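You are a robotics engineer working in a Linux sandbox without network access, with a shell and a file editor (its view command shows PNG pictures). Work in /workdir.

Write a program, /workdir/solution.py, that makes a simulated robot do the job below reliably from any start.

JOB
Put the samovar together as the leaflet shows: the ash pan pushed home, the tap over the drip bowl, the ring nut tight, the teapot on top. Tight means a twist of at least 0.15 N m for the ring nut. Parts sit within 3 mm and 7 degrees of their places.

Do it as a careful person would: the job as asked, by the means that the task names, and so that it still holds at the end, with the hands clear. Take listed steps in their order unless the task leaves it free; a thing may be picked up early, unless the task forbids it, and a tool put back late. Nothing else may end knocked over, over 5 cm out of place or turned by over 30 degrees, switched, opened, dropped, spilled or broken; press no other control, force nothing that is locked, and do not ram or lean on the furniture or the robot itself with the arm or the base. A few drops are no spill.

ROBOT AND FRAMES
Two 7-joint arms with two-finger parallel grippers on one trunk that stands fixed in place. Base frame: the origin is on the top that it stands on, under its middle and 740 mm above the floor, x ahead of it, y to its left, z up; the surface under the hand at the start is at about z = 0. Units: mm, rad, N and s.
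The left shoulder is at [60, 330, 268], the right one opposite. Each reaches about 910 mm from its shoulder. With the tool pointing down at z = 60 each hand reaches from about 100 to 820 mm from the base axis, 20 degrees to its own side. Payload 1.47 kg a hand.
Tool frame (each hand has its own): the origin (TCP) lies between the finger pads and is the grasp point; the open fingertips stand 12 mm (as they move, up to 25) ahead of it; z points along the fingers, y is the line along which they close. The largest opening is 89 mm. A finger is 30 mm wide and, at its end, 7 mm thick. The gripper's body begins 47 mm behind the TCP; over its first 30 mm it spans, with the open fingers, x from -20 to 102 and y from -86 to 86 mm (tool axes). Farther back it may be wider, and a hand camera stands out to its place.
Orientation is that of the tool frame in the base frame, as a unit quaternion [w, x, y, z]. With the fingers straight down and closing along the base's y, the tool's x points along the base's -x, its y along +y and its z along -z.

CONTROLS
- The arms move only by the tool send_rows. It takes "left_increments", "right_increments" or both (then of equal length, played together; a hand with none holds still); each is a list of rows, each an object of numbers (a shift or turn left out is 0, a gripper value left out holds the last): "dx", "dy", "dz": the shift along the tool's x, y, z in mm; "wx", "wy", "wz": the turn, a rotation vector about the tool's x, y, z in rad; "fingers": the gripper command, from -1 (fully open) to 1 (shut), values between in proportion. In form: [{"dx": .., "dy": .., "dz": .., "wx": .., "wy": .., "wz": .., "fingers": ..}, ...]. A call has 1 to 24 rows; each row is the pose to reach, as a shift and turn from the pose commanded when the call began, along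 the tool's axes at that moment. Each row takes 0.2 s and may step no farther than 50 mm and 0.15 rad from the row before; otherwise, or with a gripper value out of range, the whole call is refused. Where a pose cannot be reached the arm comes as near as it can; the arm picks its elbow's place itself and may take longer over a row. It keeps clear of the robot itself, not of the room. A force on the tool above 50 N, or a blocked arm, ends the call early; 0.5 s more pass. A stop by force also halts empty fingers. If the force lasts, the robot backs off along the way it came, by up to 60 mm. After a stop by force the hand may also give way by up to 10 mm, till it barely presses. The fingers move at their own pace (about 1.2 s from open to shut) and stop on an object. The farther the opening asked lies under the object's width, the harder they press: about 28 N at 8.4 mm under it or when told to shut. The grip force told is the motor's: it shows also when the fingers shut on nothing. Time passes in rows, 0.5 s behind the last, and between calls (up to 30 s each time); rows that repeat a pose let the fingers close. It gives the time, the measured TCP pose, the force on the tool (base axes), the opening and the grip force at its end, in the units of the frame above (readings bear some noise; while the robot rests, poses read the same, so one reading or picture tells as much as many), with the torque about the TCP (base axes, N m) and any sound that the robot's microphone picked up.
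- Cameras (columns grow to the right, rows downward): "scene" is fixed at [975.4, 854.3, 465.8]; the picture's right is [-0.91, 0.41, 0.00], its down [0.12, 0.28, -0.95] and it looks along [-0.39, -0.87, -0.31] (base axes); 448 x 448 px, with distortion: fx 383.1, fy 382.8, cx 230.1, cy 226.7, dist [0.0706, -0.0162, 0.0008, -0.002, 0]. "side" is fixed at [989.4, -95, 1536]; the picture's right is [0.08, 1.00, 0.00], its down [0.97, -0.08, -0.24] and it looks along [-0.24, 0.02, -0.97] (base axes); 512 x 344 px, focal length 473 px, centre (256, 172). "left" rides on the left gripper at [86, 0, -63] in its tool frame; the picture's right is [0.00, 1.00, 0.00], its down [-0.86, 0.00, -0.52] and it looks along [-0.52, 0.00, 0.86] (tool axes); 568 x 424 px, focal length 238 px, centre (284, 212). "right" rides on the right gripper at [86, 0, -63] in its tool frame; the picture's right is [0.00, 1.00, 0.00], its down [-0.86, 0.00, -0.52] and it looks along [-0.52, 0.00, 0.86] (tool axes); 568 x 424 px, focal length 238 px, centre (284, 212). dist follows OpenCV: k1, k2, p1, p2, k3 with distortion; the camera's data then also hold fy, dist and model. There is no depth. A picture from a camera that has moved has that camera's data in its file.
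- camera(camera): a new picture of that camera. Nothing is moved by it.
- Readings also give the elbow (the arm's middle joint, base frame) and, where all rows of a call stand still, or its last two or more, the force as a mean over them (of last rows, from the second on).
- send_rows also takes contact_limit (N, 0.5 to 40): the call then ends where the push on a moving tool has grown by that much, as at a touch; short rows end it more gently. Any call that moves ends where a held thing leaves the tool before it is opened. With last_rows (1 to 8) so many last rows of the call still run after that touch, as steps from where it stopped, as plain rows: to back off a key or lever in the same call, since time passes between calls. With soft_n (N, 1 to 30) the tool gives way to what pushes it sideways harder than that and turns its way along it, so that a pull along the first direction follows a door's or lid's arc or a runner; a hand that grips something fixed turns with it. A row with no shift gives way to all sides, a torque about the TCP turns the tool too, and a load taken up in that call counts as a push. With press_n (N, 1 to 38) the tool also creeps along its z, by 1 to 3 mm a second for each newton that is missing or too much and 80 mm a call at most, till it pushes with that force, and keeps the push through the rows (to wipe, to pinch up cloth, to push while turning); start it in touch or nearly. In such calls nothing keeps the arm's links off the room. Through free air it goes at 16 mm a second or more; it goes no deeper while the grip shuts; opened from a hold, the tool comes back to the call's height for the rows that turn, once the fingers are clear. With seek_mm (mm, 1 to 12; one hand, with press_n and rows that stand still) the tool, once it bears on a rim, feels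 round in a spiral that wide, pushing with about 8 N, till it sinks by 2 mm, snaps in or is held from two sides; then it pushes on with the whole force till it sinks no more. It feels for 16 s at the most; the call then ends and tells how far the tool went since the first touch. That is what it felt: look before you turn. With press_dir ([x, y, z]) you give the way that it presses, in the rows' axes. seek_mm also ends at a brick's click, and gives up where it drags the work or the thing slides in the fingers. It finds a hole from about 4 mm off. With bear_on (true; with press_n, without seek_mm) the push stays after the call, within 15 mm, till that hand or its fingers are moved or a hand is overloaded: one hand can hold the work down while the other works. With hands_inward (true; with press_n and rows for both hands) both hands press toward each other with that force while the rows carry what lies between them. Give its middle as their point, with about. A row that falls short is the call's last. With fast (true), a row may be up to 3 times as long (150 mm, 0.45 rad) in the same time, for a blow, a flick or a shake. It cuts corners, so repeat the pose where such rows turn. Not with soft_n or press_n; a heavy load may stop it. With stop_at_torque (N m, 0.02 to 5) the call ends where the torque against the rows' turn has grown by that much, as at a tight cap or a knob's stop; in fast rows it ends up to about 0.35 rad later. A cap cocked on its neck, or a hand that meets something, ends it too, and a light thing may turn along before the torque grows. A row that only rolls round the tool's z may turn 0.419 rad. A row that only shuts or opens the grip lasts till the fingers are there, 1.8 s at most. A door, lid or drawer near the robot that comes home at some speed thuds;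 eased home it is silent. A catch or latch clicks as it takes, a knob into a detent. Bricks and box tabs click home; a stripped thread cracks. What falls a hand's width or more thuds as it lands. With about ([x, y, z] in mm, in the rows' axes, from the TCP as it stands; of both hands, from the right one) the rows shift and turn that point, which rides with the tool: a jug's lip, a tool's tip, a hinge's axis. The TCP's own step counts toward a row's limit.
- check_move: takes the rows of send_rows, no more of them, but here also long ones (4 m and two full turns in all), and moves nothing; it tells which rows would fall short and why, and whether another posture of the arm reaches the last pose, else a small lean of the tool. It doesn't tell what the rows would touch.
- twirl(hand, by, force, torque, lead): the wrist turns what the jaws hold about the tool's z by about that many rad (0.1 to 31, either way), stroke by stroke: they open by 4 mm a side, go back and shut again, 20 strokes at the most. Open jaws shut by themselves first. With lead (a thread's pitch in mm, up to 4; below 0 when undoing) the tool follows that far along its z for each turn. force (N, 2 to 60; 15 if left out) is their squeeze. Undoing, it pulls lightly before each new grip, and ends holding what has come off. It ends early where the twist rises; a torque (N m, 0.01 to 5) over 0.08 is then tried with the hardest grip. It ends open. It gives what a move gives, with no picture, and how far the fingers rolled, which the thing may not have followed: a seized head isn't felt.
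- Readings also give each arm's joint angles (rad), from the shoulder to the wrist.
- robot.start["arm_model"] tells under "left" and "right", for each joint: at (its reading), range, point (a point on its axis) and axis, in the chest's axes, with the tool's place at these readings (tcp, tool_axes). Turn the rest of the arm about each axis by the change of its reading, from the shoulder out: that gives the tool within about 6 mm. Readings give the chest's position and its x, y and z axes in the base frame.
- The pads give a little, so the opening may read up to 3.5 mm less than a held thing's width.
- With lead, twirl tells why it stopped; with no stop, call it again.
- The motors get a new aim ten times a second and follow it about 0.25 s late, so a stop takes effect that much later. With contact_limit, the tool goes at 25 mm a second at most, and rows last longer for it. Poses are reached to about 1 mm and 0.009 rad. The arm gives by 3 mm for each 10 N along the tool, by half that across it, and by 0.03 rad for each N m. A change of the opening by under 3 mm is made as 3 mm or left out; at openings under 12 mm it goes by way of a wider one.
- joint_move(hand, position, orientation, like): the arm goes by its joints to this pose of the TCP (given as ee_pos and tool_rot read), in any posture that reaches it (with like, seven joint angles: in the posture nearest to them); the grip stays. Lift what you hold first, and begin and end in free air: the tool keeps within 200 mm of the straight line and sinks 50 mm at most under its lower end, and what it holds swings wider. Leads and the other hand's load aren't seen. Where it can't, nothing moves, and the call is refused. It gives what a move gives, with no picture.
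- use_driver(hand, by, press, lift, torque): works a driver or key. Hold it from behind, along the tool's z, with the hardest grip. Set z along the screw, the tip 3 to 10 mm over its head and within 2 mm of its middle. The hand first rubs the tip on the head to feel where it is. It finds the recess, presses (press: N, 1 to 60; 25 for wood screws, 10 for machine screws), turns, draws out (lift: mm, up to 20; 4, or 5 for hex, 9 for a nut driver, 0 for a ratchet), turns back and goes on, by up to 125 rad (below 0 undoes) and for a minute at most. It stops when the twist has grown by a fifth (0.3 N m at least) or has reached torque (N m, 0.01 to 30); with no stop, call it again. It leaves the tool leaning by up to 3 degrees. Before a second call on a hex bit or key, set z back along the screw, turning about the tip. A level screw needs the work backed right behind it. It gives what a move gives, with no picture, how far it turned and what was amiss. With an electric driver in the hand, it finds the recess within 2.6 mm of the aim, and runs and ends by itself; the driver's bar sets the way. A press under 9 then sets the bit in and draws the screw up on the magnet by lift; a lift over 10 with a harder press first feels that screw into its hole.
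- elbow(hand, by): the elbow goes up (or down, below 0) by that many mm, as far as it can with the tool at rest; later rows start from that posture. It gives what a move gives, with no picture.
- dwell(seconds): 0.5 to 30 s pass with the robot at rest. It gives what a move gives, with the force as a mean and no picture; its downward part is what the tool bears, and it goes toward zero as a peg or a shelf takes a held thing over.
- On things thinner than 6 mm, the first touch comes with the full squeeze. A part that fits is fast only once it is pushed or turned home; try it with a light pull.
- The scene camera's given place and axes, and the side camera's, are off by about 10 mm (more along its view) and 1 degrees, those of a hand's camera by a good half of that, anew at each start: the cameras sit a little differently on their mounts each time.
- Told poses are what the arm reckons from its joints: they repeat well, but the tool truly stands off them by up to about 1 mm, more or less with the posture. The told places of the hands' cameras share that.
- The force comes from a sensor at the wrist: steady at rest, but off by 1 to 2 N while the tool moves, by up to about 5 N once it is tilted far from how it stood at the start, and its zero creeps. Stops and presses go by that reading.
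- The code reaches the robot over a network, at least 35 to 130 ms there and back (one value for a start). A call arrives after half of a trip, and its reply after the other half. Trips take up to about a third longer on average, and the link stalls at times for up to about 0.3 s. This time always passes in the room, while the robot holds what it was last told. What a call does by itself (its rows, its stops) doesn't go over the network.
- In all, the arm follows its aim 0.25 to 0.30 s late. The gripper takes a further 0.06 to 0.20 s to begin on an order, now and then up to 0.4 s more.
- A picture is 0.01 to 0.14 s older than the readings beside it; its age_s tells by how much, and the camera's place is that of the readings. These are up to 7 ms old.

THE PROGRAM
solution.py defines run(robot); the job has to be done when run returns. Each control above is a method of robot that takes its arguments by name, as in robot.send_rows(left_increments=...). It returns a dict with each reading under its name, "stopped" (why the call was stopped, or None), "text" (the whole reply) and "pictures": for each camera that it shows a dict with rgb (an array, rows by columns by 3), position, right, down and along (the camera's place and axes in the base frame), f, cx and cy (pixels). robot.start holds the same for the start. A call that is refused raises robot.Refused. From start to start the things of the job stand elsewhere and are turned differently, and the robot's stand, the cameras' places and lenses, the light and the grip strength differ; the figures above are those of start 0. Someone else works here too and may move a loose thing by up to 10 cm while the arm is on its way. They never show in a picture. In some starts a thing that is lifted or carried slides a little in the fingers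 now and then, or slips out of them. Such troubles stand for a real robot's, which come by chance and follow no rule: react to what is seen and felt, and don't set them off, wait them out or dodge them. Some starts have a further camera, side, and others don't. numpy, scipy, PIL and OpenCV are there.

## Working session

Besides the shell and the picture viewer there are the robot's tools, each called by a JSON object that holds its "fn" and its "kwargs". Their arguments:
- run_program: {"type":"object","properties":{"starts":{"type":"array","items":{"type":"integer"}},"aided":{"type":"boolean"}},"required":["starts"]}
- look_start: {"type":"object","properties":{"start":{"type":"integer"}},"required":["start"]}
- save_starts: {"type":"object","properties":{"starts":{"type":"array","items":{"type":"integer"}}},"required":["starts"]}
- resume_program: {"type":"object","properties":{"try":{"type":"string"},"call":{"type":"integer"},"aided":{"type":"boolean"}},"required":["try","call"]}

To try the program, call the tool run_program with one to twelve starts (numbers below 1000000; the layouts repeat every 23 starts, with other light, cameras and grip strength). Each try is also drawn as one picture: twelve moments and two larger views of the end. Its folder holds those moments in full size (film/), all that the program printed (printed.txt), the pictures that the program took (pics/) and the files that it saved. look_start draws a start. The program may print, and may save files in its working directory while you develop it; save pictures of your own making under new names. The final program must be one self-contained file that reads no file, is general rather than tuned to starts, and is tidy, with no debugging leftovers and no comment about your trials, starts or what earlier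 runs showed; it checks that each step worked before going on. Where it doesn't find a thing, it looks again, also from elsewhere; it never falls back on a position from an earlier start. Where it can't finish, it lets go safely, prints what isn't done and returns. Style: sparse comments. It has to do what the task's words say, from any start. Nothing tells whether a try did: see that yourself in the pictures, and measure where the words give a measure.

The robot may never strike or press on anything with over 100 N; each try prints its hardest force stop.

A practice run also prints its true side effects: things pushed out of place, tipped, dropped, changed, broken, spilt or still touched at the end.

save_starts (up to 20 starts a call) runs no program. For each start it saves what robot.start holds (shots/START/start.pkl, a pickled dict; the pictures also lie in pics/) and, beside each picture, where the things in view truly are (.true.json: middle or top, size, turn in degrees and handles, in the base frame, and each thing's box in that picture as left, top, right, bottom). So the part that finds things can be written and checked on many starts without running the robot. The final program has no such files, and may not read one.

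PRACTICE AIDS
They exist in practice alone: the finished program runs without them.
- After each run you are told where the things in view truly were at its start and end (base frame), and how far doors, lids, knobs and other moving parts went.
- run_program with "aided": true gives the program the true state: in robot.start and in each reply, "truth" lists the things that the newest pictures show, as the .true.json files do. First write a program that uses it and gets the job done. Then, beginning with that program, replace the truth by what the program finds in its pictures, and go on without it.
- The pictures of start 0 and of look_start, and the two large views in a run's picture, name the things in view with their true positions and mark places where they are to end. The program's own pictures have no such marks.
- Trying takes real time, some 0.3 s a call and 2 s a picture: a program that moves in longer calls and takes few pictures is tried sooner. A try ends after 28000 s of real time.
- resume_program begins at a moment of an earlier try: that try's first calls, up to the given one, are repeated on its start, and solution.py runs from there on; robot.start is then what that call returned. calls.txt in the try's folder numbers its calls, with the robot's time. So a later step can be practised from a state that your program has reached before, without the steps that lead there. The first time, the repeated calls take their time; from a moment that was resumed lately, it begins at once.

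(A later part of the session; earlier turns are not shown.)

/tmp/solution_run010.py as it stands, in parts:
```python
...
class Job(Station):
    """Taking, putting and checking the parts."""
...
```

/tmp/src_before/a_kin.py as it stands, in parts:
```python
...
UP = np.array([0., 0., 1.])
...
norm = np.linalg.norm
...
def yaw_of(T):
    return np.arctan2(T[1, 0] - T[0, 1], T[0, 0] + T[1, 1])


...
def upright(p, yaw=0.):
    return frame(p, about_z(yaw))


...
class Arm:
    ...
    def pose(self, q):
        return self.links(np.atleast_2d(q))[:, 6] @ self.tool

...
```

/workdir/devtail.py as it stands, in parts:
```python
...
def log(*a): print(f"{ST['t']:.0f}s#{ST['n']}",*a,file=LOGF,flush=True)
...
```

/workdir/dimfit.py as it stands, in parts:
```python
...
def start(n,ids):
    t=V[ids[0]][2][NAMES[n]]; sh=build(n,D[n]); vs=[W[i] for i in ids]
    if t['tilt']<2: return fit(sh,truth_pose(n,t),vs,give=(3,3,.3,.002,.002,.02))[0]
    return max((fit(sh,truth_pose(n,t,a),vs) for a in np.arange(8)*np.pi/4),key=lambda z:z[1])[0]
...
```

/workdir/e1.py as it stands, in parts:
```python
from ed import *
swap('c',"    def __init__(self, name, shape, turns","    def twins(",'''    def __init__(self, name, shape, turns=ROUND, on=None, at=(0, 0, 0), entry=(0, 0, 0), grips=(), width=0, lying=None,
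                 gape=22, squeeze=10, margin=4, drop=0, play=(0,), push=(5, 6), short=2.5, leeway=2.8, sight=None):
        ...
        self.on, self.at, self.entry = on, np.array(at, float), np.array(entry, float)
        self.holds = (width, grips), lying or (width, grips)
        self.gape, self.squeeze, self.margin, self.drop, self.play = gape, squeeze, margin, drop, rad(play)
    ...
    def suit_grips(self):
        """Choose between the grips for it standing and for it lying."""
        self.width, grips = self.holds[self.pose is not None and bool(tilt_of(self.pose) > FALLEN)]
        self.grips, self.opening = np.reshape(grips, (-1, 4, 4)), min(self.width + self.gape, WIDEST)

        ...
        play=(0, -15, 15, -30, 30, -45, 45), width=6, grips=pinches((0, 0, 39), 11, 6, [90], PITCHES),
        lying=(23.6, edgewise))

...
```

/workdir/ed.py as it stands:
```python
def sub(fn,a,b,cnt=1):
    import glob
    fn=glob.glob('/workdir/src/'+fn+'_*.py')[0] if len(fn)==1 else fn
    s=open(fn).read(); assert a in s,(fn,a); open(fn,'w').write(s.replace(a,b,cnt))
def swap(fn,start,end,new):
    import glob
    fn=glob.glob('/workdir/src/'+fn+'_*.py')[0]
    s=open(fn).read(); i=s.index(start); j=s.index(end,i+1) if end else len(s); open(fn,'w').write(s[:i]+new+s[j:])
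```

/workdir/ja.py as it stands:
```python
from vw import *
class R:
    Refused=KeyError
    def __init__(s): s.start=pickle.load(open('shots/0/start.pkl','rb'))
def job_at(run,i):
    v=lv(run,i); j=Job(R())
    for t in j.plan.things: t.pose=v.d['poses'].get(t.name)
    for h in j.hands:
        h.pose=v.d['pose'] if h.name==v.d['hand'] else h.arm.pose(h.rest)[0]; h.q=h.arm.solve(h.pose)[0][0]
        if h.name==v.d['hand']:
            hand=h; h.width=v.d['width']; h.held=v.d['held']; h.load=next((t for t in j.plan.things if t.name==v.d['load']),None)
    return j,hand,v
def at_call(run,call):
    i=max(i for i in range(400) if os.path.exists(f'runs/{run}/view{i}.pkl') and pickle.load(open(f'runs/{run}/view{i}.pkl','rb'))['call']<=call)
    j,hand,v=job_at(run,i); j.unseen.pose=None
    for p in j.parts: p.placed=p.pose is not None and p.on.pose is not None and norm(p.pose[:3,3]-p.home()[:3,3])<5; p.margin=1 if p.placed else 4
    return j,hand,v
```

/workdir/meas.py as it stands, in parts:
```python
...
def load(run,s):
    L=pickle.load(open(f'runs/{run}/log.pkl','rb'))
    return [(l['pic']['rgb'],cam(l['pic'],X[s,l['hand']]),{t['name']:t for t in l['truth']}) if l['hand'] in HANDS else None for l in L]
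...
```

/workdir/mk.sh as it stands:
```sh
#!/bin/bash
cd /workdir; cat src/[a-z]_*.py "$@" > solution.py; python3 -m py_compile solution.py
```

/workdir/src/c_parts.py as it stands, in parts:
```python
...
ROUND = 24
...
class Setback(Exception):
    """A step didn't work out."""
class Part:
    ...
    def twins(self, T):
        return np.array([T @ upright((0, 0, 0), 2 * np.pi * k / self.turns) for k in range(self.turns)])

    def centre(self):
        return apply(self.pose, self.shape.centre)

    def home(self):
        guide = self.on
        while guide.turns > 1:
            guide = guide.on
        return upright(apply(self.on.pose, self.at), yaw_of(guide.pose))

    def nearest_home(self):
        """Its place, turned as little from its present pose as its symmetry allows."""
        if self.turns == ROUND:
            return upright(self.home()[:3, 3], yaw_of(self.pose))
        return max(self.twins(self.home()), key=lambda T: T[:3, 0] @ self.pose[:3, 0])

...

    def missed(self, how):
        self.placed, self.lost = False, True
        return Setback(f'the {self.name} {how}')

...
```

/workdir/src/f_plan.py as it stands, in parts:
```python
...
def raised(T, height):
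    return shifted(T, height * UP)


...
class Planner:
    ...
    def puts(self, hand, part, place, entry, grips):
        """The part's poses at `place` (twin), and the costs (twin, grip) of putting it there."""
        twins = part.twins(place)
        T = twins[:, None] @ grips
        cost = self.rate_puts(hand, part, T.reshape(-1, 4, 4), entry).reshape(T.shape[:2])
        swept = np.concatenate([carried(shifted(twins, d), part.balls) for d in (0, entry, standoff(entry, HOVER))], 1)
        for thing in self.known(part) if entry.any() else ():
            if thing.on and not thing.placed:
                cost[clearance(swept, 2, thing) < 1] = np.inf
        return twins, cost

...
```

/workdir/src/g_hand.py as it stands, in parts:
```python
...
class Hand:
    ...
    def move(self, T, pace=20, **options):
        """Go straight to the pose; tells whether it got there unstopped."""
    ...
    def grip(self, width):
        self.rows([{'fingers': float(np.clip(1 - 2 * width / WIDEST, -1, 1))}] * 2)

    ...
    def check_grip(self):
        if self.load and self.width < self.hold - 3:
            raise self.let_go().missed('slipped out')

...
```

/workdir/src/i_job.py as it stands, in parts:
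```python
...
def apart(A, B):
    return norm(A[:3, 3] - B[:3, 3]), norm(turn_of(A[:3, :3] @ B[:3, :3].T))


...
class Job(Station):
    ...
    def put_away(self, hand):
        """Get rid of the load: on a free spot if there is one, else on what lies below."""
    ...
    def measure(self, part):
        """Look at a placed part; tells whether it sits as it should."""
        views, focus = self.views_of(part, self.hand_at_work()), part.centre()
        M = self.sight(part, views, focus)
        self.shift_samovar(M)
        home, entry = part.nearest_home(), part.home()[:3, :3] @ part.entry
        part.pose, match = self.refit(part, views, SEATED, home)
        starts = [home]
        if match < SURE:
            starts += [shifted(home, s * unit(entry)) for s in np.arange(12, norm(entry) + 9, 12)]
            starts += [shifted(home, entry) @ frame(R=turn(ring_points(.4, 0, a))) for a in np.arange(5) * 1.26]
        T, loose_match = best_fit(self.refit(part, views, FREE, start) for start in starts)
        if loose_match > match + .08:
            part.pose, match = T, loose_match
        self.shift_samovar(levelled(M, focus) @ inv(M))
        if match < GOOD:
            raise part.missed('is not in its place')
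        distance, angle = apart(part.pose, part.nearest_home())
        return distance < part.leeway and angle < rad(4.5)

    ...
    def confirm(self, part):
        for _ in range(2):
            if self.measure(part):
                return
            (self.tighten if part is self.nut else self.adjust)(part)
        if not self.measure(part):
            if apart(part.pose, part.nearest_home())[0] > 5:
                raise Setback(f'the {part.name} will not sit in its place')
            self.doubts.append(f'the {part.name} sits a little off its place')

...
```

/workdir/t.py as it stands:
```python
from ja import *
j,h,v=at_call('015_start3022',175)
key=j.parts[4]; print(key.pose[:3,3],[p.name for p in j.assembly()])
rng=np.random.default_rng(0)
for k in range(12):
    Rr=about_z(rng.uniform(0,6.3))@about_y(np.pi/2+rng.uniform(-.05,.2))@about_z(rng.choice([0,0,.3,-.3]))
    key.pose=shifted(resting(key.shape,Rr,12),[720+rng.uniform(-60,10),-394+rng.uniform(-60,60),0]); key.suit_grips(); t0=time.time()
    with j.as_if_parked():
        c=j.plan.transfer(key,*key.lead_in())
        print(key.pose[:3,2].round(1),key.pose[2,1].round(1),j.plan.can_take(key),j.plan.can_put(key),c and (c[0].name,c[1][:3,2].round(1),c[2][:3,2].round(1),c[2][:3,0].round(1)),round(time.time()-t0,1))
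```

```bash
cd /workdir; cat sl.py; python3 sl.py | cut -c1-220; ls runs | tail -30; cat fs.py lg.sh vw.py
```

```text
import glob,re,sys
for f in sorted(glob.glob('runs/0*/log.txt')):
    if f<'runs/'+(sys.argv[1] if len(sys.argv)>1 else '008'): continue
    L=open(f).read().split('\n')
    for i,l in enumerate(L):
        m=re.search(r'SETBACK \w+ the (.*) slipped out',l)
        if m:
            k=next((k for k in range(i,0,-1) if 'left the tool' in L[k] or re.search(r' w [\d.]+ (\d\d)',L[k])),i)
            at=re.search(r'at \[(.*?)\]',L[k])[1].split()
            nxt=next((x for x in L[i:] if re.search(r'(find|found|MEASURED) '+m[1],x)),'')
            print(f[5:8],f.split('start')[1][:4],m[1][-9:],L[k].split()[2],'at',*[round(float(a)) for a in at],'|',re.sub(r'\s+',' ',nxt).split(m[1])[-1][:70])
008 1030 infuser send_ at 597 143 88 | 
010 2073 ring nut send_ at 677 -420 98 |  [ 676. -419.9 11.6] tilt 0 err [-0. 1.1 -0.4] tilt 0.0/0
010 2077 drip bowl send_ at 614 66 113 |  [612.9 68.8 11.6] tilt 0 err [-0.1 -0.2 -0.4] tilt 0.0/0
010 2077 teapot send_ at 480 127 122 |  [480.4 77.9 11.1] tilt 0 err [-0.5 -1.1 -0.9] tilt 0.0/0 yaw 0.2
010 2088 ovar base joint at 577 -137 297 |  [ 599.4 -135.4 12.5] tilt 0 err [-1.5 1.8 0.7] tilt 0.3/0 yaw 0.9
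010 2088 ring nut send_ at 739 -367 101 |  [ 740.8 -365.8 11.7] tilt 0 err [-0.2 2.2 -0.3] tilt 0.0/0
010 2090 tank lid send_ at 442 332 76 |  [439.1 280.4 12.7] tilt 0 err [0.1 0.4 0.7] tilt 0.0/0 yaw -0.0
010 2092 teapot send_ at 502 85 121 |  [452.5 57.7 12.1] tilt 0 err [-0.5 -1.3 0.1] tilt 0.0/0 yaw 0.2
015 3013 ring nut send_ at 762 -412 100 |  [ 758.3 -410.2 7.1] tilt 16 err [-0.3 -1.1 -1.2] tilt 15.9/17
015 3013 crown send_ at 510 -459 114 |  [ 511.3 -452.4 12. ] tilt 0 err [-0.7 -0.4 0. ] tilt 0.0/0
015 3017 ovar tank send_ at 379 -301 189 |  [ 407.2 -324.1 12. ] tilt 0 err [ 1.2 -0.4 0. ] tilt 0.0/0 yaw 0.3
015 3017 tap key joint at 688 -34 210 |  NONE
008_start1030
009_start1012
009_start1013
009_start1014
009_start1017
009_start1019
009_start1021
009_start1023
009_start1026
009_start1031
009_start1033
010_start2070
010_start2071
010_start2073
010_start2075
010_start2077
010_start2079
010_start2080
010_start2084
010_start2088
010_start2089
010_start2090
010_start2092
011_start2073
012_start2073
013_start2080
014_start2088
015_start3013
015_start3017
015_start3022
import glob,re,sys
for f in sorted(glob.glob(f'runs/{sys.argv[1]}*/log.txt')):
    L=open(f).read().split('\n'); out=[]; cur=None
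    for l in L:
        w=l.split()
        if len(w)>2 and w[1]=='mount':
            n=' '.join(w[2:4]).replace(' (real',''); n='cap' if n=='teapot lid' else n.split()[-1][:4]
            if not out or out[-1][0]!=n: out.append([n,''])
            else: out[-1][1]+='!'
        elif out:
            if 'soft_n' in l and re.search(r"'contact_limit': (2.5|3|5),",l): out[-1][1]+='s' if 'stopped' in l else 'g'
            elif 'soft_n' in l: out[-1][1]+=''
            elif len(w)>1 and w[1] in('adjust','set_aside','put_away','survey','search'): out[-1][1]+={'adjust':'A','set_aside':'M','put_away':'P','survey':'V','search':'?'}[w[1]]
            elif ' twirl ' in l: out[-1][1]+='t'
    n=int(f.split('start')[1].split('/')[0])
    print(n,n%23,*[f'{a}:{b}' for a,b in out],'|',L[-2].split()[0],(re.findall(r'real (\d+) cpu (\d+)',open(f).read()) or [''])[-1])
    if 'END None' not in L[-2]: print('    ',re.sub(r"the |'|samovar ",'',L[-2].split('END')[-1])[:int(sys.argv[2]) if len(sys.argv)>2 else 260])
#!/bin/bash
# lg.sh run from to : compact log
awk -v a="$2" -v b="$3" '{split($1,x,"#"); n=x[2]+0} n>=a && n<=b' runs/$1/log.txt | grep -v "^[^ ]*    [lr] joint .*qerr [0-9.]* *$" | sed -E "s/ +/ /g; s/\[ /[/g; s/ \]/]/g; s/'contact_limit'/c/; s/, 'soft_n': 1.5/ s/; s/the force on the tool cha/F/; s/send_ //; s/stopped in row ([0-9]+) \([a-z ]+\): (.{25}).*(heard.*)?/STOP\1 \2 \3/; s/\(real.*//; s/the force on the tool cha/F/; s/samovar //" | cut -c1-${4:-170}
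import glob,pickle,sys,json,os,time
for f in sorted(glob.glob('/workdir/src/[a-z]_*.py')): exec(compile(open(f).read(),f,'exec'))
np.set_printoptions(precision=1,suppress=True,linewidth=170)
TN={'samovar base':('samovar base',(42.2,0,128)),'ash pan':('ash pan',(0,16.7,17)),'drip bowl':('drip bowl',(0,0,16)),'sealing ring':('sealing ring',(0,0,4)),'samovar tank':('samovar tank',(23,0,59)),'tap key':('tap key',(0,0,26)),'tank lid':('tank lid',(0,0,15)),'ring nut':('ring nut',(0,0,9)),'crown':('samovar crown',(0,0,20)),'teapot':('small teapot',(0,0,33)),'infuser':('tea infuser',(0,0,23)),'teapot lid':('teapot lid',(0,0,21.5)),'leaflet':('samovar leaflet',(0,0,132.5))}
def tpose(name,t,board=None):
    c=np.array(t['centre'],float); d=0
    if board is not None and t['tilt']>2:
        l=apply(inv(board),c); d=(0 if l[0]>0 else np.pi) if abs(l[0])-165>abs(l[1])-430 else np.sign(l[1])*np.pi/2
    R=turn(rad(t['tilt'])*np.array([-np.sin(d),np.cos(d),0]))@about_z(rad(t['yaw']-90))
    return frame(c-R@TN[name][1],R)
_b,_p=make_parts(); PARTS={p.name:p for p in [_b,*_p,*make_fixtures()]}
def P(n): return [p for k,p in PARTS.items() if k==n or k.endswith(' '+n) or (n=='cap' and k=='teapot lid')][0]
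def lv(run,i):
    d=pickle.load(open(f'/workdir/runs/{run}/view{i}.pkl','rb')); pic=dict(d['picture'],rgb=cv2.imdecode(d['png'],1))
    v=View(pic,d['pose']@d['mount'],[apply(d['pose'],c) for c in gripper_corners(d['width'])]); v.d=d; v.raw=pic['rgb']; v.id=i; return v
def tp(v,n): p=P(n); return tpose(p.name,v.d['truth'][TN[p.name][0]])
def zoom(v,c,span,over=(),size=400,step=2.5,up=True):
    u=v.project(np.array(c,float)); k=size/(span*v.focal/apply(v.back,c)[2])
    d=v.project(np.array(c,float)+UP)-u; a=-np.pi/2-np.arctan2(d[1],d[0]) if up and norm(d)*norm(v.eye-c)/v.focal>.3 else 0
    A=k*np.array([[np.cos(a),-np.sin(a)],[np.sin(a),np.cos(a)]]); M=np.c_[A,size/2-A@u]
    im=cv2.warpAffine((255*(v.raw/255)**.7).astype(np.uint8),M,(size,size),flags=cv2.INTER_CUBIC)
    for sh,T in over:
        p,t,w=sh.outline(apply(inv(T),v.eye),step)
        for q,b in zip(v.project(apply(T,p))@A.T+M[:,2],w): cv2.circle(im,(int(q[0]+.5),int(q[1]+.5)),1,(0,255,0) if b==1 else (0,255,255),-1)
    cv2.putText(im,str(getattr(v,'id','')),(3,14),0,.5,(255,0,255)); return im
def sheet(ims,cols=4,fn='/workdir/v/a.png'):
    cols=min(cols,len(ims)); ims=ims+[ims[0]*0]*(-len(ims)%cols); cv2.imwrite(fn,np.vstack([np.hstack(ims[i:i+cols]) for i in range(0,len(ims),cols)])[...,::-1])
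SURVEYS=['008_start1016','008_start1027','008_start1030']+[os.path.basename(r) for r in sorted(glob.glob('/workdir/runs/009*'))]
def survey(run):
    views=[lv(run,i) for i in range(14 if run<'010' else 16)]; T={}
    for v in views: T.update(v.d['truth'] or {})
    for t in T.values(): t.setdefault('tilt',0)
    d=T['turkish delight box']['centre']; board=frame([d[0]+294,d[1]-285,0])
    poses={n:tpose(n,T[k[0]],board) for n,k in TN.items() if k[0] in T}; poses['board']=board
    return views,poses,T
def closeups(name,runs=None,maxd=260,loose=True):
    """(run,i,dist,elev) of logged views that show the part near"""
    out=[]; p=P(name)
    for r in runs or sorted(glob.glob('/workdir/runs/008*')):
        r=os.path.basename(r)
        for i in range(14,400):
            f=f'/workdir/runs/{r}/view{i}.pkl'
            if not os.path.exists(f): break
            d=pickle.load(open(f,'rb')); t=(d['truth'] or {}).get(TN[p.name][0])
            if not t or t.get('tilt',0)>1 or (loose and t['centre'][2]>75): continue
            C=d['pose']@d['mount']; c=apply(inv(C),t['centre'])
            if norm(c)<maxd and abs(c[0])<.7*c[2] and -.6*c[2]<c[1]<.2*c[2] and d['load']!=p.name: out.append((r,i,round(norm(c)),round(np.degrees(np.arcsin(unit(C[:3,3]-t['centre'])[2])))))
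    return out
```

```bash
cd /workdir; export OMP_NUM_THREADS=1 OPENBLAS_NUM_THREADS=1; python3 - <<'E'
from ed import *
sub('c',"self.holds = (width, grips), lying or (width, grips)","self.holds = (width, grips, turns), lying or (width, grips, turns)")
sub('c',"""        \"\"\"Choose between the grips for it standing and for it lying.\"\"\"
        self.width, grips = self.holds""","""        \"\"\"Choose the grips for it standing or lying, and with them in how many turns it may be put.\"\"\"
        self.width, grips, self.put_turns = self.holds""")
swap('c',"    def twins(","    def centre",'''    def twins(self, T, count=None):
        count = count or self.turns
        return np.array([T @ upright((0, 0, 0), 2 * np.pi * k / count) for k in range(count)])

''')
swap('c',"    def nearest_home(","    def missed",'''    def seated(self):
        """Its place, turned as it is now."""
        return upright(self.home()[:3, 3], yaw_of(self.pose))

    def nearest_home(self):
        """Its place, turned as little from its present pose as its symmetry allows."""
        if self.turns == ROUND:
            return self.seated()
        return max(self.twins(self.home()), key=lambda T: T[:3, 0] @ self.pose[:3, 0])

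    def count_placed(self):
        self.pose, self.placed, self.lost = self.seated(), True, False

''')
sub('c',"lying=(23.6, edgewise))","lying=(23.6, edgewise, ROUND))")
sub('f',"twins = part.twins(place)","twins = part.twins(place, part.put_turns)")
sub('i',"home, entry = part.nearest_home(), part.home()","home, entry = part.seated(), part.home()")
sub('i',"""                return
            (self.tighten if""","""                return
            if norm(part.entry) < 60 and apart(part.pose, part.nearest_home())[1] > .3:
                part.placed = False
                raise Setback(f'the {part.name} sits askew')
            (self.tighten if""")
E
python3 t.py
```

```text
[ 719.5 -393.    12. ] ['samovar base', 'ash pan', 'drip bowl', 'sealing ring', 'samovar tank']
[-0.6 -0.8 -0. ] 0.0 True True ('right', array([ 0. , -0.3, -0.9]), array([ 1. , -0. ,  0.3]), array([ 0.3,  0. , -1. ])) 0.8
[ 0.9 -0.5 -0.1] 0.0 True True ('right', array([-0.1,  0.1, -1. ]), array([ 1.,  0., -0.]), array([0., 0., 1.])) 0.8
[ 0.9 -0.4 -0.2] 0.3 True True ('right', array([ 0.1, -0. , -1. ]), array([1. , 0. , 0.3]), array([-0.3,  0. ,  1. ])) 0.8
[-0.1 -1.   0. ] 0.0 False True None 0.6
[-0.3  0.9 -0.1] 0.0 True True ('right', array([ 0.1, -0.3, -1. ]), array([ 1. ,  0. , -0.3]), array([-0.3,  0. , -1. ])) 0.9
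[-0.6 -0.8 -0.1] 0.0 True True ('right', array([ 0.5,  0.6, -0.6]), array([ 0.7,  0. , -0.7]), array([-0.7,  0. , -0.7])) 1.0
[ 1.  -0.1 -0.1] -0.3 True True ('right', array([-0.1, -0. , -1. ]), array([ 1.,  0., -0.]), array([0., 0., 1.])) 0.8
[ 0.7  0.7 -0.1] 0.3 False True None 0.6
[-1.   0.1 -0.2] 0.0 False True None 0.7
[-0.4  0.9 -0.1] -0.3 True True ('right', array([ 0.1, -0.1, -1. ]), array([ 1.,  0., -0.]), array([-0.,  0., -1.])) 0.8
[ 0.8 -0.6 -0. ] 0.3 True True ('right', array([-0.2,  0.2, -1. ]), array([ 1. ,  0. , -0.3]), array([0.3, 0. , 1. ])) 0.8
[ 0.2 -1.  -0. ] 0.3 True True ('right', array([ 0.1,  0.6, -0.8]), array([ 0.9,  0. , -0.5]), array([0.5, 0. , 0.9])) 1.0
```

```bash
cd /workdir; cat > devdrop.py <<'E'

# ---- development only: let go of some parts on purpose to practise recovery
DROPS={}
_carry=Job.carry
def carry(s,hand,place,entry):
    if not DROPS:
        rng=np.random.default_rng(int(abs(s.robot.start['left_ee_pos'][0])*10)+int(s.robot.start['right_ee_pos'][2]*10))
        DROPS.update({'tap key':0,rng.choice(['infuser','teapot lid']):rng.choice([0,50]),rng.choice(['crown','ash pan','drip bowl','tank lid','sealing ring']):50})
        log('PLANNED DROPS',DROPS)
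    h=DROPS.get(hand.load.name)
    if h is not None:
        DROPS[hand.load.name]=None; log('FORCED DROP',hand.load.name,h)
        if h: hand.move(raised(hand.pose,h),15)
        w=hand.width; hand.grip(w+8); hand.grip(w-8); hand.check_grip()
    return _carry(s,hand,place,entry)
Job.carry=carry
_persist=persist
def persist(step,*a):
    try: return _persist(step,*a)
    except Setback as e:
        if not a or a[0].name!='tap key': raise
        log('GAVE UP key',e); j=ST['job']
        for h in j.hands:
            if h.load: j.put_away(h)
        a[0].lost=False; j.parts.remove(a[0])
E
./mk.sh devtail.py devdrop.py; python3 -c "print([(n,n%23) for n in range(4002,4026)])"
```

```text
[(4002, 0), (4003, 1), (4004, 2), (4005, 3), (4006, 4), (4007, 5), (4008, 6), (4009, 7), (4010, 8), (4011, 9), (4012, 10), (4013, 11), (4014, 12), (4015, 13), (4016, 14), (4017, 15), (4018, 16), (4019, 17), (4020, 18), (4021, 19), (4022, 20), (4023, 21), (4024, 22), (4025, 0)]
```

{"fn": "run_program", "kwargs": {"starts": [4003,4008,4010,4016,4020,4021,4007,4017], "aided": true}}

```text
start 4003: the program ran to its end; ended at 797 s after 419 calls; force stops 0; side effects: sv bowl on the floor; picture: runs/016_start4003/film.png
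truly, at the start (base frame, mm): samovar base middle [592.0, -125.0, 140.0], turned 90.0 degrees; ash pan middle [727.0, 178.0, 29.0], turned -56.0 degrees; drip bowl middle [757.0, -174.0, 24.0], turned -94.0 degrees; sealing ring middle [690.0, -260.0, 16.0], turned 90.0 degrees; samovar tank middle [513.0, -340.0, 71.0], turned 90.0 degrees; tap key middle [662.0, -328.0, 38.0], turned 8.0 degrees; tank lid middle [453.0, 240.0, 27.0], turned -147.0 degrees; samovar crown middle [488.0, -528.0, 32.0], turned 24.0 degrees; small teapot middle [429.0, -27.0, 45.0], turned -93.0 degrees; tea infuser middle [580.0, 34.0, 35.0], turned 3.0 degrees; teapot lid middle [661.0, 1.0, 34.0], turned -17.0 degrees; ring nut middle [663.0, -490.0, 21.0], turned -52.0 degrees; samovar leaflet middle [259.0, -346.0, 133.0], turned 85.0 degrees; turkish delight box middle [286.0, 160.0, 11.0], turned -174.0 degrees; dried mint box middle [280.0, 260.0, 9.0], turned 175.0 degrees; fruit leather pack middle [155.0, 180.0, 9.0], turned 172.0 degrees
truly, at the end (base frame, mm): samovar base middle [592.0, -125.0, 140.0], turned 90.0 degrees; ash pan middle [552.0, -106.0, 37.0], turned 90.0 degrees; drip bowl middle [1342.0, 244.0, -715.0], turned -107.0 degrees; sealing ring middle [690.0, -260.0, 16.0], turned 90.0 degrees; samovar tank middle [513.0, -340.0, 71.0], turned 90.0 degrees; tap key middle [662.0, -328.0, 38.0], turned 8.0 degrees; tank lid middle [453.0, 240.0, 27.0], turned -147.0 degrees; samovar crown middle [488.0, -528.0, 32.0], turned 24.0 degrees; small teapot middle [429.0, -27.0, 45.0], turned -93.0 degrees; tea infuser middle [577.0, 85.0, 35.0], turned 3.0 degrees; teapot lid middle [661.0, 1.0, 34.0], turned -18.0 degrees; ring nut middle [663.0, -490.0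, 21.0], turned -52.0 degrees
Stopped: the drip bowl was not found. Not done: drip bowl, sealing ring, samovar tank, tap key, tank lid, ring nut, crown, teapot, infuser, teapot lid.

start 4008: the program ran to its end; ended at 858 s after 463 calls; force stops 0; side effects: none; picture: runs/016_start4008/film.png
truly, at the start (base frame, mm): samovar base middle [593.0, -118.0, 140.0], turned 90.0 degrees; ash pan middle [726.0, 199.0, 29.0], turned -88.0 degrees; drip bowl middle [655.0, 27.0, 28.0], turned 113.0 degrees; sealing ring middle [738.0, -178.0, 16.0], turned -179.0 degrees; samovar tank middle [513.0, -333.0, 71.0], turned 90.0 degrees; tap key middle [633.0, -415.0, 38.0], turned -153.0 degrees; tank lid middle [493.0, 266.0, 27.0], turned -56.0 degrees; samovar crown middle [596.0, -523.0, 32.0], turned -76.0 degrees; small teapot middle [423.0, 40.0, 45.0], turned 163.0 degrees; tea infuser middle [568.0, 112.0, 35.0], turned 1.0 degrees; teapot lid middle [663.0, 294.0, 34.0], turned 0.0 degrees; ring nut middle [757.0, -465.0, 18.0], turned 103.0 degrees; turkish delight box middle [286.0, 160.0, 11.0], turned -174.0 degrees; samovar leaflet middle [226.0, -349.0, 133.0], turned 91.0 degrees; dried mint box middle [280.0, 260.0, 9.0], turned 175.0 degrees; samovar board middle [581.0, -118.0, 14.0], turned 90.0 degrees
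truly, at the end (base frame, mm): samovar base middle [594.0, -119.0, 140.0], turned 90.0 degrees; ash pan middle [551.0, -99.0, 37.0], turned 90.0 degrees; drip bowl middle [656.0, -118.0, 36.0], turned -111.0 degrees; sealing ring middle [550.0, -118.0, 96.0], turned 180.0 degrees; samovar tank middle [573.0, -120.0, 159.0], turned 86.0 degrees; tap key middle [651.0, -126.0, 149.0], turned -93.0 degrees; tank lid middle [552.0, -118.0, 227.0], turned -94.0 degrees; samovar crown middle [551.0, -117.0, 272.0], turned -32.0 degrees; small teapot middle [551.0, -116.0, 317.0], turned 89.0 degrees; tea infuser middle [551.0, -118.0, 337.0], turned -15.0 degrees; teapot lid middle [551.0, -118.0, 375.0], turned 31.0 degrees; ring nut middle [551.0, -118.0, 243.0], turned 151.0 degrees

start 4010: the program ran to its end; ended at 878 s after 474 calls; force stops 0; side effects: sv sieve on the floor; picture: runs/016_start4010/film.png
truly, at the start (base frame, mm): samovar base middle [593.0, -125.0, 140.0], turned 90.0 degrees; ash pan middle [595.0, 37.0, 29.0], turned 90.0 degrees; drip bowl middle [420.0, -110.0, 28.0], turned 97.0 degrees; sealing ring middle [655.0, -412.0, 16.0], turned -13.0 degrees; samovar tank middle [513.0, -340.0, 71.0], turned 90.0 degrees; tap key middle [677.0, -281.0, 38.0], turned -115.0 degrees; tank lid middle [463.0, 237.0, 27.0], turned 112.0 degrees; samovar crown middle [545.0, -535.0, 32.0], turned 89.0 degrees; small teapot middle [498.0, 54.0, 45.0], turned -94.0 degrees; tea infuser middle [693.0, 293.0, 35.0], turned -23.0 degrees; teapot lid middle [744.0, 127.0, 34.0], turned 17.0 degrees; ring nut middle [691.0, -542.0, 21.0], turned 12.0 degrees; samovar leaflet middle [234.0, -371.0, 133.0], turned 89.0 degrees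; samovar board middle [580.0, -125.0, 14.0], turned 90.0 degrees; turkish delight box middle [286.0, 160.0, 11.0], turned -174.0 degrees; dried mint box middle [280.0, 260.0, 9.0], turned 175.0 degrees
truly, at the end (base frame, mm): samovar base middle [592.0, -125.0, 140.0], turned 90.0 degrees; ash pan middle [550.0, -105.0, 37.0], turned 90.0 degrees; drip bowl middle [655.0, -125.0, 36.0], turned 22.0 degrees; sealing ring middle [550.0, -125.0, 96.0], turned -13.0 degrees; samovar tank middle [573.0, -124.0, 159.0], turned 89.0 degrees; tap key middle [650.0, -125.0, 149.0], turned -91.0 degrees; tank lid middle [551.0, -125.0, 227.0], turned 91.0 degrees; samovar crown middle [551.0, -124.0, 272.0], turned 112.0 degrees; small teapot middle [552.0, -121.0, 317.0], turned 90.0 degrees; tea infuser middle [1278.0, 332.0, -716.0], turned 125.0 degrees; teapot lid middle [744.0, 127.0, 34.0], turned 17.0 degrees; ring nut middle [550.0, -125.0, 243.0], turned 56.0 degrees; samovar leaflet middle [240.0, -372.0, 133.0], turned 89.0 degrees
truly, parts that move: big cooker oven dial turns from 0 (shut) to 260 (open) degrees: 0 at the start, 0 to 0 on the way, 0 at the end
Stopped: no grip for the infuser. Not done: infuser, teapot lid.

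start 4016: the program ran to its end; ended at 826 s after 413 calls; force stops 0; side effects: sv bowl on the floor; picture: runs/016_start4016/film.png
truly, at the start (base frame, mm): samovar base middle [503.0, -83.0, 140.0], turned -82.0 degrees; ash pan middle [584.0, 79.0, 29.0], turned 12.0 degrees; drip bowl middle [707.0, 101.0, 24.0], turned 31.0 degrees; sealing ring middle [670.0, -239.0, 16.0], turned 161.0 degrees; samovar tank middle [463.0, -290.0, 71.0], turned 90.0 degrees; tap key middle [652.0, -322.0, 38.0], turned 149.0 degrees; tank lid middle [403.0, 273.0, 27.0], turned -11.0 degrees; samovar crown middle [530.0, -526.0, 26.0], turned 74.0 degrees; small teapot middle [414.0, 124.0, 45.0], turned 178.0 degrees; tea infuser middle [580.0, 205.0, 35.0], turned 90.0 degrees; teapot lid middle [643.0, 283.0, 34.0], turned -143.0 degrees; ring nut middle [690.0, -453.0, 21.0], turned 104.0 degrees; samovar leaflet middle [234.0, -317.0, 133.0], turned 90.0 degrees; samovar board middle [530.0, -75.0, 14.0], turned 90.0 degrees; turkish delight box middle [236.0, 210.0, 11.0], turned -174.0 degrees; dried mint box middle [230.0, 310.0, 9.0], turned 175.0 degrees
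truly, at the end (base frame, mm): samovar base middle [503.0, -82.0, 140.0], turned -82.0 degrees; ash pan middle [548.0, -97.0, 37.0], turned -82.0 degrees; drip bowl middle [1110.0, 440.0, -724.0], turned -12.0 degrees; sealing ring middle [670.0, -239.0, 16.0], turned 161.0 degrees; samovar tank middle [463.0, -290.0, 71.0], turned 90.0 degrees; tap key middle [652.0, -322.0, 38.0], turned 149.0 degrees; tank lid middle [403.0, 273.0, 27.0], turned -11.0 degrees; samovar crown middle [530.0, -526.0, 26.0], turned 74.0 degrees; small teapot middle [414.0, 124.0, 45.0], turned 178.0 degrees; tea infuser middle [580.0, 205.0, 35.0], turned 90.0 degrees; teapot lid middle [643.0, 283.0, 34.0], turned -143.0 degrees; ring nut middle [690.0, -453.0, 21.0], turned 104.0 degrees
truly, parts that move: big cooker oven dial turns from 0 (shut) to 260 (open) degrees: 0 at the start, 0 to 0 on the way, 0 at the end
Stopped: the drip bowl was not found. Not done: drip bowl, sealing ring, samovar tank, tap key, tank lid, ring nut, crown, teapot, infuser, teapot lid.

start 4020: the program ran to its end; ended at 429 s after 202 calls; force stops 0; side effects: none; picture: runs/016_start4020/film.png
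truly, at the start (base frame, mm): samovar base middle [697.0, -205.0, 140.0], turned -1.0 degrees; ash pan middle [595.0, 37.0, 29.0], turned 90.0 degrees; drip bowl middle [731.0, 254.0, 28.0], turned -129.0 degrees; sealing ring middle [421.0, -117.0, 16.0], turned 11.0 degrees; samovar tank middle [513.0, -340.0, 71.0], turned 90.0 degrees; tap key middle [640.0, -374.0, 38.0], turned 94.0 degrees; tank lid middle [490.0, 230.0, 27.0], turned 90.0 degrees; samovar crown middle [525.0, -551.0, 32.0], turned 133.0 degrees; small teapot middle [489.0, 20.0, 45.0], turned 93.0 degrees; tea infuser middle [676.0, -10.0, 35.0], turned -92.0 degrees; teapot lid middle [707.0, 164.0, 34.0], turned 9.0 degrees; ring nut middle [741.0, -370.0, 21.0], turned 38.0 degrees; samovar leaflet middle [263.0, -353.0, 133.0], turned 90.0 degrees; turkish delight box middle [286.0, 160.0, 11.0], turned -174.0 degrees; dried mint box middle [280.0, 260.0, 9.0], turned 175.0 degrees; fruit leather pack middle [155.0, 180.0, 9.0], turned 172.0 degrees
truly, at the end (base frame, mm): samovar base middle [694.0, -192.0, 140.0], turned -1.0 degrees; ash pan middle [595.0, 37.0, 29.0], turned 90.0 degrees; drip bowl middle [731.0, 254.0, 28.0], turned -129.0 degrees; sealing ring middle [421.0, -117.0, 16.0], turned 11.0 degrees; samovar tank middle [513.0, -340.0, 71.0], turned 90.0 degrees; tap key middle [640.0, -374.0, 38.0], turned 94.0 degrees; tank lid middle [490.0, 230.0, 27.0], turned 90.0 degrees; samovar crown middle [525.0, -551.0, 32.0], turned 133.0 degrees; small teapot middle [489.0, 20.0, 45.0], turned 93.0 degrees; tea infuser middle [676.0, -10.0, 35.0], turned -92.0 degrees; teapot lid middle [707.0, 164.0, 34.0], turned 9.0 degrees; ring nut middle [741.0, -370.0,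 21.0], turned 38.0 degrees
Stopped: the samovar base slipped out. Not done: ash pan, drip bowl, sealing ring, samovar tank, tap key, tank lid, ring nut, crown, teapot, infuser, teapot lid.

start 4021: the program ran to its end; ended at 834 s after 432 calls; force stops 0; side effects: none; picture: runs/016_start4021/film.png
truly, at the start (base frame, mm): samovar base middle [488.0, -167.0, 140.0], turned -98.0 degrees; ash pan middle [545.0, -13.0, 29.0], turned 90.0 degrees; drip bowl middle [684.0, -40.0, 28.0], turned -42.0 degrees; sealing ring middle [692.0, -193.0, 16.0], turned 96.0 degrees; samovar tank middle [463.0, -390.0, 71.0], turned 90.0 degrees; tap key middle [683.0, -128.0, 38.0], turned -14.0 degrees; tank lid middle [408.0, 244.0, 25.0], turned -178.0 degrees; samovar crown middle [527.0, -629.0, 26.0], turned 145.0 degrees; small teapot middle [430.0, 11.0, 45.0], turned 90.0 degrees; tea infuser middle [580.0, 105.0, 35.0], turned 90.0 degrees; teapot lid middle [542.0, 221.0, 34.0], turned -125.0 degrees; ring nut middle [663.0, -300.0, 21.0], turned -83.0 degrees; turkish delight box middle [236.0, 110.0, 11.0], turned -174.0 degrees; dried mint box middle [230.0, 210.0, 9.0], turned 175.0 degrees; samovar leaflet middle [246.0, -425.0, 133.0], turned 89.0 degrees; samovar board middle [530.0, -175.0, 14.0], turned 90.0 degrees
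truly, at the end (base frame, mm): samovar base middle [527.0, -232.0, 140.0], turned -162.0 degrees; ash pan middle [519.0, -281.0, 37.0], turned -161.0 degrees; drip bowl middle [509.0, -172.0, 36.0], turned -124.0 degrees; sealing ring middle [541.0, -273.0, 96.0], turned 121.0 degrees; samovar tank middle [517.0, -274.0, 159.0], turned -83.0 degrees; tap key middle [684.0, -86.0, 20.0], turned 4.0 degrees; tank lid middle [460.0, -462.0, 27.0], turned -130.0 degrees; samovar crown middle [528.0, -629.0, 26.0], turned 145.0 degrees; small teapot middle [430.0, 11.0, 45.0], turned 90.0 degrees; tea infuser middle [580.0, 105.0, 35.0], turned 90.0 degrees; teapot lid middle [542.0, 221.0, 34.0], turned -125.0 degrees; ring nut middle [663.0, -300.0, 21.0], turned -83.0 degrees; samovar leaflet middle [246.0, -425.0, 133.0], turned 89.0 degrees
truly, parts that move: big cooker oven dial turns from 0 (shut) to 260 (open) degrees: 0 at the start, 0 to 0 on the way, 0 at the end
Stopped: the tank lid is out of reach. Not done: tank lid, ring nut, crown, teapot, infuser, teapot lid.
In doubt: the drip bowl sits a little off its place.

start 4007: the program ran to its end; ended at 1066 s after 550 calls; force stops 0; side effects: none; picture: runs/016_start4007/film.png
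truly, at the start (base frame, mm): samovar base middle [592.0, 175.0, 140.0], turned 90.0 degrees; ash pan middle [610.0, 336.0, 29.0], turned -29.0 degrees; drip bowl middle [756.0, 251.0, 24.0], turned -7.0 degrees; sealing ring middle [741.0, -77.0, 16.0], turned 58.0 degrees; samovar tank middle [513.0, -40.0, 71.0], turned 90.0 degrees; tap key middle [664.0, -15.0, 38.0], turned -176.0 degrees; tank lid middle [455.0, 545.0, 27.0], turned -77.0 degrees; samovar crown middle [519.0, -223.0, 32.0], turned 58.0 degrees; small teapot middle [480.0, 361.0, 45.0], turned 90.0 degrees; tea infuser middle [728.0, 455.0, 35.0], turned 27.0 degrees; teapot lid middle [716.0, 571.0, 34.0], turned -30.0 degrees; ring nut middle [700.0, -215.0, 21.0], turned 136.0 degrees; samovar leaflet middle [236.0, -51.0, 133.0], turned 98.0 degrees; turkish delight box middle [286.0, 460.0, 11.0], turned -174.0 degrees; dried mint box middle [280.0, 560.0, 9.0], turned 175.0 degrees; samovar board middle [580.0, 175.0, 14.0], turned 90.0 degrees
truly, at the end (base frame, mm): samovar base middle [592.0, 175.0, 140.0], turned 90.0 degrees; ash pan middle [550.0, 195.0, 37.0], turned 90.0 degrees; drip bowl middle [654.0, 175.0, 36.0], turned -112.0 degrees; sealing ring middle [550.0, 175.0, 96.0], turned 132.0 degrees; samovar tank middle [573.0, 176.0, 159.0], turned 90.0 degrees; tap key middle [630.0, -28.0, 22.0], turned -161.0 degrees; tank lid middle [550.0, 176.0, 227.0], turned -90.0 degrees; samovar crown middle [550.0, 175.0, 272.0], turned 90.0 degrees; small teapot middle [550.0, 175.0, 317.0], turned 90.0 degrees; tea infuser middle [550.0, 175.0, 337.0], turned -2.0 degrees; teapot lid middle [550.0, 175.0, 375.0], turned -90.0 degrees; ring nut middle [550.0, 175.0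, 243.0], turned 150.0 degrees
truly, parts that move: big cooker oven dial turns from 0 (shut) to 260 (open) degrees: 0 at the start, 0 to 0 on the way, 0 at the end

start 4017: the program ran to its end; ended at 981 s after 506 calls; force stops 0; side effects: sv pot lid on the floor; picture: runs/016_start4017/film.png
truly, at the start (base frame, mm): samovar base middle [549.0, -171.0, 140.0], turned 90.0 degrees; ash pan middle [587.0, 20.0, 29.0], turned 16.0 degrees; drip bowl middle [688.0, 69.0, 28.0], turned -86.0 degrees; sealing ring middle [623.0, -298.0, 16.0], turned -63.0 degrees; samovar tank middle [469.0, -386.0, 71.0], turned 90.0 degrees; tap key middle [656.0, -418.0, 38.0], turned -136.0 degrees; tank lid middle [444.0, 230.0, 27.0], turned -133.0 degrees; samovar crown middle [528.0, -556.0, 32.0], turned 90.0 degrees; small teapot middle [425.0, -12.0, 45.0], turned 178.0 degrees; tea infuser middle [587.0, 170.0, 35.0], turned 85.0 degrees; teapot lid middle [693.0, 186.0, 34.0], turned 102.0 degrees; ring nut middle [682.0, -572.0, 21.0], turned 122.0 degrees; turkish delight box middle [236.0, 110.0, 11.0], turned -174.0 degrees; dried mint box middle [230.0, 210.0, 9.0], turned 175.0 degrees; samovar leaflet middle [231.0, -420.0, 133.0], turned 86.0 degrees; fruit leather pack middle [105.0, 130.0, 9.0], turned 172.0 degrees
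truly, at the end (base frame, mm): samovar base middle [547.0, -172.0, 140.0], turned 89.0 degrees; ash pan middle [505.0, -152.0, 37.0], turned 89.0 degrees; drip bowl middle [609.0, -172.0, 36.0], turned 126.0 degrees; sealing ring middle [505.0, -172.0, 96.0], turned -51.0 degrees; samovar tank middle [526.0, -173.0, 159.0], turned 88.0 degrees; tap key middle [604.0, -176.0, 149.0], turned -92.0 degrees; tank lid middle [504.0, -171.0, 227.0], turned 87.0 degrees; samovar crown middle [505.0, -172.0, 272.0], turned 105.0 degrees; small teapot middle [506.0, -170.0, 317.0], turned 90.0 degrees; tea infuser middle [506.0, -171.0, 337.0], turned 88.0 degrees; teapot lid middle [887.0, -168.0, -718.0], turned 102.0 degrees; ring nut middle [504.0, -172.0, 243.0], turned 152.0 degrees; samovar leaflet middle [236.0, -422.0, 133.0], turned 85.0 degrees
truly, parts that move: big cooker oven dial turns from 0 (shut) to 260 (open) degrees: 0 at the start, 0 to 0 on the way, 0 at the end
```

```bash
cd /workdir; python3 fs.py 016 700; grep -h -A0 "FORCED DROP\|PLANNED" runs/016*/log.txt | cut -c1-150; python3 sl.py 016
```

```text
4003 1 pan:MMg bowl:!?V!?V!?V!?V!?V!?V!?V | 797s#419 ('2451', '409')
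      [139:drip bowl slipped out, 149:drip bowl is not in its place, 184:drip bowl was not found, 189:drip bowl is not in its place, 223:drip bowl was not found, 228:drip bowl is not in its place, 262:drip bowl was not found, 267:drip bowl is not in its place, 301:drip bowl was not found, 306:drip bowl is not in its place, 340:drip bowl was not found, 345:drip bowl is not in its place, 379:drip bowl was not found, 384:drip bowl is not in its place, 418:drip bowl was not found]
4007 5 pan:!?sg bowl:s ring:!?g tank: key:!?!!?!?!?!?!? lid:g nut:gtt crow:g teap:g infu:g cap:!?g | 1066s#550 ('3534', '203')
      [50:ash pan slipped out, 139:sealing ring slipped out, 228:tap key slipped out, 249:grip missed tap key, 253:tap key is not where it was, 268:tap key is not where it was, 283:tap key is not where it was, 298:tap key is not where it was, 313:tap key is not where it was, 328:tap key is not where it was, 513:teapot lid slipped out]
4008 6 pan:g bowl:s ring:!?g tank: key:!?g lid:g nut:gtt crow:g teap:g infu:g cap:!?g | 858s#463 ('3006', '178')
      [116:sealing ring slipped out, 206:tap key slipped out, 427:teapot lid slipped out]
4010 8 pan:Mg bowl:s ring:g tank: key:!?g lid:g nut:gtt crow:!?g teap:g infu:!?A!A!A!A!A!A!A | 878s#474 ('3077', '198')
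      [204:tap key slipped out, 333:crown slipped out, 423:infuser slipped out, 449:grip missed infuser, 453:no grip for infuser, 457:no grip for infuser, 461:no grip for infuser, 465:no grip for infuser, 469:no grip for infuser, 473:no grip for infuser]
4016 14 pan:Mg bowl:!?V!?V!?V!?V!?V!?V!?V | 826s#413 ('2434', '423')
      [118:drip bowl slipped out, 131:drip bowl is not in its place, 166:drip bowl was not found, 172:drip bowl is not in its place, 207:drip bowl was not found, 213:drip bowl is not in its place, 248:drip bowl was not found, 254:drip bowl is not in its place, 289:drip bowl was not found, 295:drip bowl is not in its place, 330:drip bowl was not found, 336:drip bowl is not in its place, 371:drip bowl was not found, 377:drip bowl is not in its place, 412:drip bowl was not found]
4017 15 pan:Mg bowl:s ring:g tank: key:!?g lid:g nut:gtt crow:!?g teap:g infu:!?g cap:!? | 981s#506 ('3631', '203')
      [216:tap key slipped out, 346:crown slipped out, 427:infuser slipped out, 489:teapot lid slipped out]
4020 18 pan:M!?M!?M!?M!?M!?M!?M!?M | 429s#202 ('1423', '201')
      [50:base slipped out, 71:base slipped out, 94:base slipped out, 115:base slipped out, 136:base slipped out, 157:base slipped out, 180:base slipped out, 201:base slipped out]
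4021 19 pan:Mg bowl:sAgAg ring:g tank: key:!?!?!?!?!?!?!? lid:gsssssss!P?!!!!!! | 834s#432 ('2647', '228')
      [235:tap key slipped out, 247:tap key is not where it was, 262:tap key is not where it was, 277:tap key is not where it was, 292:tap key is not where it was, 307:tap key is not where it was, 321:tap key is not where it was, 335:no grip for tap key, 392:tank lid will not go in, 397:tank lid slipped out, 407:tank lid is out of reach, 411:tank lid is out of reach, 415:tank lid is out of reach, 419:tank lid is out of reach, 423:tank lid is out of reach, 427:tank lid is out of reach, 431:tank lid is out of reach]
97s#49 PLANNED DROPS {'tap key': 0, np.str_('teapot lid'): np.int64(50), np.str_('drip bowl'): 50}
--
220s#133 FORCED DROP drip bowl 50
--
135s#69 PLANNED DROPS {'tap key': 0, np.str_('teapot lid'): np.int64(50), np.str_('sealing ring'): 50}
--
238s#133 FORCED DROP sealing ring 50
--
408s#223 FORCED DROP tap key 0
--
998s#507 FORCED DROP teapot lid 50
--
102s#49 PLANNED DROPS {'tap key': 0, np.str_('teapot lid'): np.int64(0), np.str_('sealing ring'): 50}
--
210s#110 FORCED DROP sealing ring 50
--
369s#201 FORCED DROP tap key 0
--
795s#422 FORCED DROP teapot lid 0
--
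99s#49 PLANNED DROPS {'tap key': 0, np.str_('infuser'): np.int64(0), np.str_('crown'): 50}
--
356s#199 FORCED DROP tap key 0
--
639s#327 FORCED DROP crown 50
--
785s#418 FORCED DROP infuser 0
--
99s#50 PLANNED DROPS {'tap key': 0, np.str_('teapot lid'): np.int64(50), np.str_('drip bowl'): 50}
--
220s#112 FORCED DROP drip bowl 50
--
102s#49 PLANNED DROPS {'tap key': 0, np.str_('teapot lid'): np.int64(50), np.str_('crown'): 50}
--
396s#211 FORCED DROP tap key 0
--
692s#340 FORCED DROP crown 50
--
943s#483 FORCED DROP teapot lid 50
--
100s#48 PLANNED DROPS {'tap key': 0, np.str_('infuser'): np.int64(50), np.str_('crown'): 50}
--
440s#230 FORCED DROP tap key 0
016 4003 drip bowl send_ at 768 -175 159 |  NONE
016 4007 ash pan send_ at 654 311 48 |  [597.7 341.8 12. ] tilt 0 err [ 0.4 -1.2 -0. ] tilt 0.0/0 yaw 0.4
016 4007 ling ring send_ at 742 -77 148 |  [739.9 -76.9 12. ] tilt 0 err [-1.1 0.1 0. ] tilt 0.0/0
016 4007 tap key send_ at 662 -16 139 |  [654.5 -19.2 17.7] tilt 85 err [-0. 0.7 -2.1] tilt 85.1/80 yaw -41.3
016 4007 eapot lid send_ at 713 569 176 |  [724.5 549.8 12. ] tilt 0 err [ 0.5 -1.2 -0.5] tilt 0.0/0
016 4008 ling ring send_ at 739 -178 148 |  [ 736.5 -179.1 12. ] tilt 0 err [-0.5 -1.1 0. ] tilt 0.0/0
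016 4008 tap key send_ at 632 -415 136 |  [ 631.1 -415.3 12. ] tilt 0 err [-0.9 -0.3 0. ] tilt 0.0/0 yaw -2.0
016 4008 eapot lid send_ at 664 290 127 |  [663.5 293.6 12. ] tilt 0 err [ 0.5 -0.4 -0.5] tilt 0.0/0
016 4010 tap key send_ at 677 -280 136 |  [ 677. -278.7 12. ] tilt 0 err [ 0. 1.3 -0. ] tilt 0.0/0 yaw -1.1
016 4010 crown send_ at 545 -534 163 |  [ 557.8 -518.9 12. ] tilt 0 err [1.8 1.1 0. ] tilt 0.0/0
016 4010 infuser send_ at 694 293 137 |  NONE
016 4016 drip bowl send_ at 718 102 158 |  NONE
016 4017 tap key send_ at 657 -417 138 |  [ 655.8 -418.5 12. ] tilt 0 err [-0.2 -0.5 0. ] tilt 0.0/0 yaw 0.6
016 4017 crown send_ at 527 -556 164 |  [ 525.3 -559.2 12. ] tilt 0 err [ 0.3 -0.2 0. ] tilt 0.0/0
016 4017 infuser send_ at 586 170 134 |  [585.9 171.7 12. ] tilt 0 err [ 0.9 -0.3 0. ] tilt 0.0/0
016 4017 eapot lid send_ at 694 189 177 |  NONE
016 4020 ovar base send_ at 695 -165 320 |  [ 696.2 -161.7 12. ] tilt 0 err [-1.8 -0.9 0. ] tilt 0.0/0 yaw -0.1
016 4020 ovar base send_ at 695 -161 318 |  [ 693.6 -158.9 12. ] tilt 0 err [-1.8 -0.1 0. ] tilt 0.0/0 yaw -0.1
016 4020 ovar base send_ at 694 -162 317 |  [ 694.2 -157.9 12. ] tilt 0 err [-1.3 -0.1 0. ] tilt 0.0/0 yaw 0.7
016 4020 ovar base send_ at 694 -160 317 |  [ 695. -156.2 12. ] tilt 0 err [-0.7 -1.4 0. ] tilt 0.0/0 yaw 0.4
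016 4020 ovar base send_ at 694 -157 321 |  [ 694.9 -155.2 12. ] tilt 0 err [-1.9 -0.4 0. ] tilt 0.0/0 yaw 0.3
016 4020 ovar base send_ at 693 -154 316 |  [ 692.6 -153.1 12. ] tilt 0 err [-1.8 -0.3 0. ] tilt 0.0/0 yaw -0.3
016 4020 ovar base send_ at 693 -156 316 |  [ 693.3 -153.2 12. ] tilt 0 err [-1.3 -0.4 0. ] tilt 0.0/0 yaw 0.5
016 4020 ovar base send_ at 694 -155 316 | 
016 4021 tap key send_ at 682 -127 135 |  [ 684.7 -110.4 25.6] tilt 102 err [-1.5 -0. 0.4] tilt 101.7/100 yaw 9
016 4021 tank lid joint at 461 -421 193 |  [ 459.7 -461.8 41. ] tilt 176 err [-1.4 0.5 -0.9] tilt 175.7/180 yaw 
```

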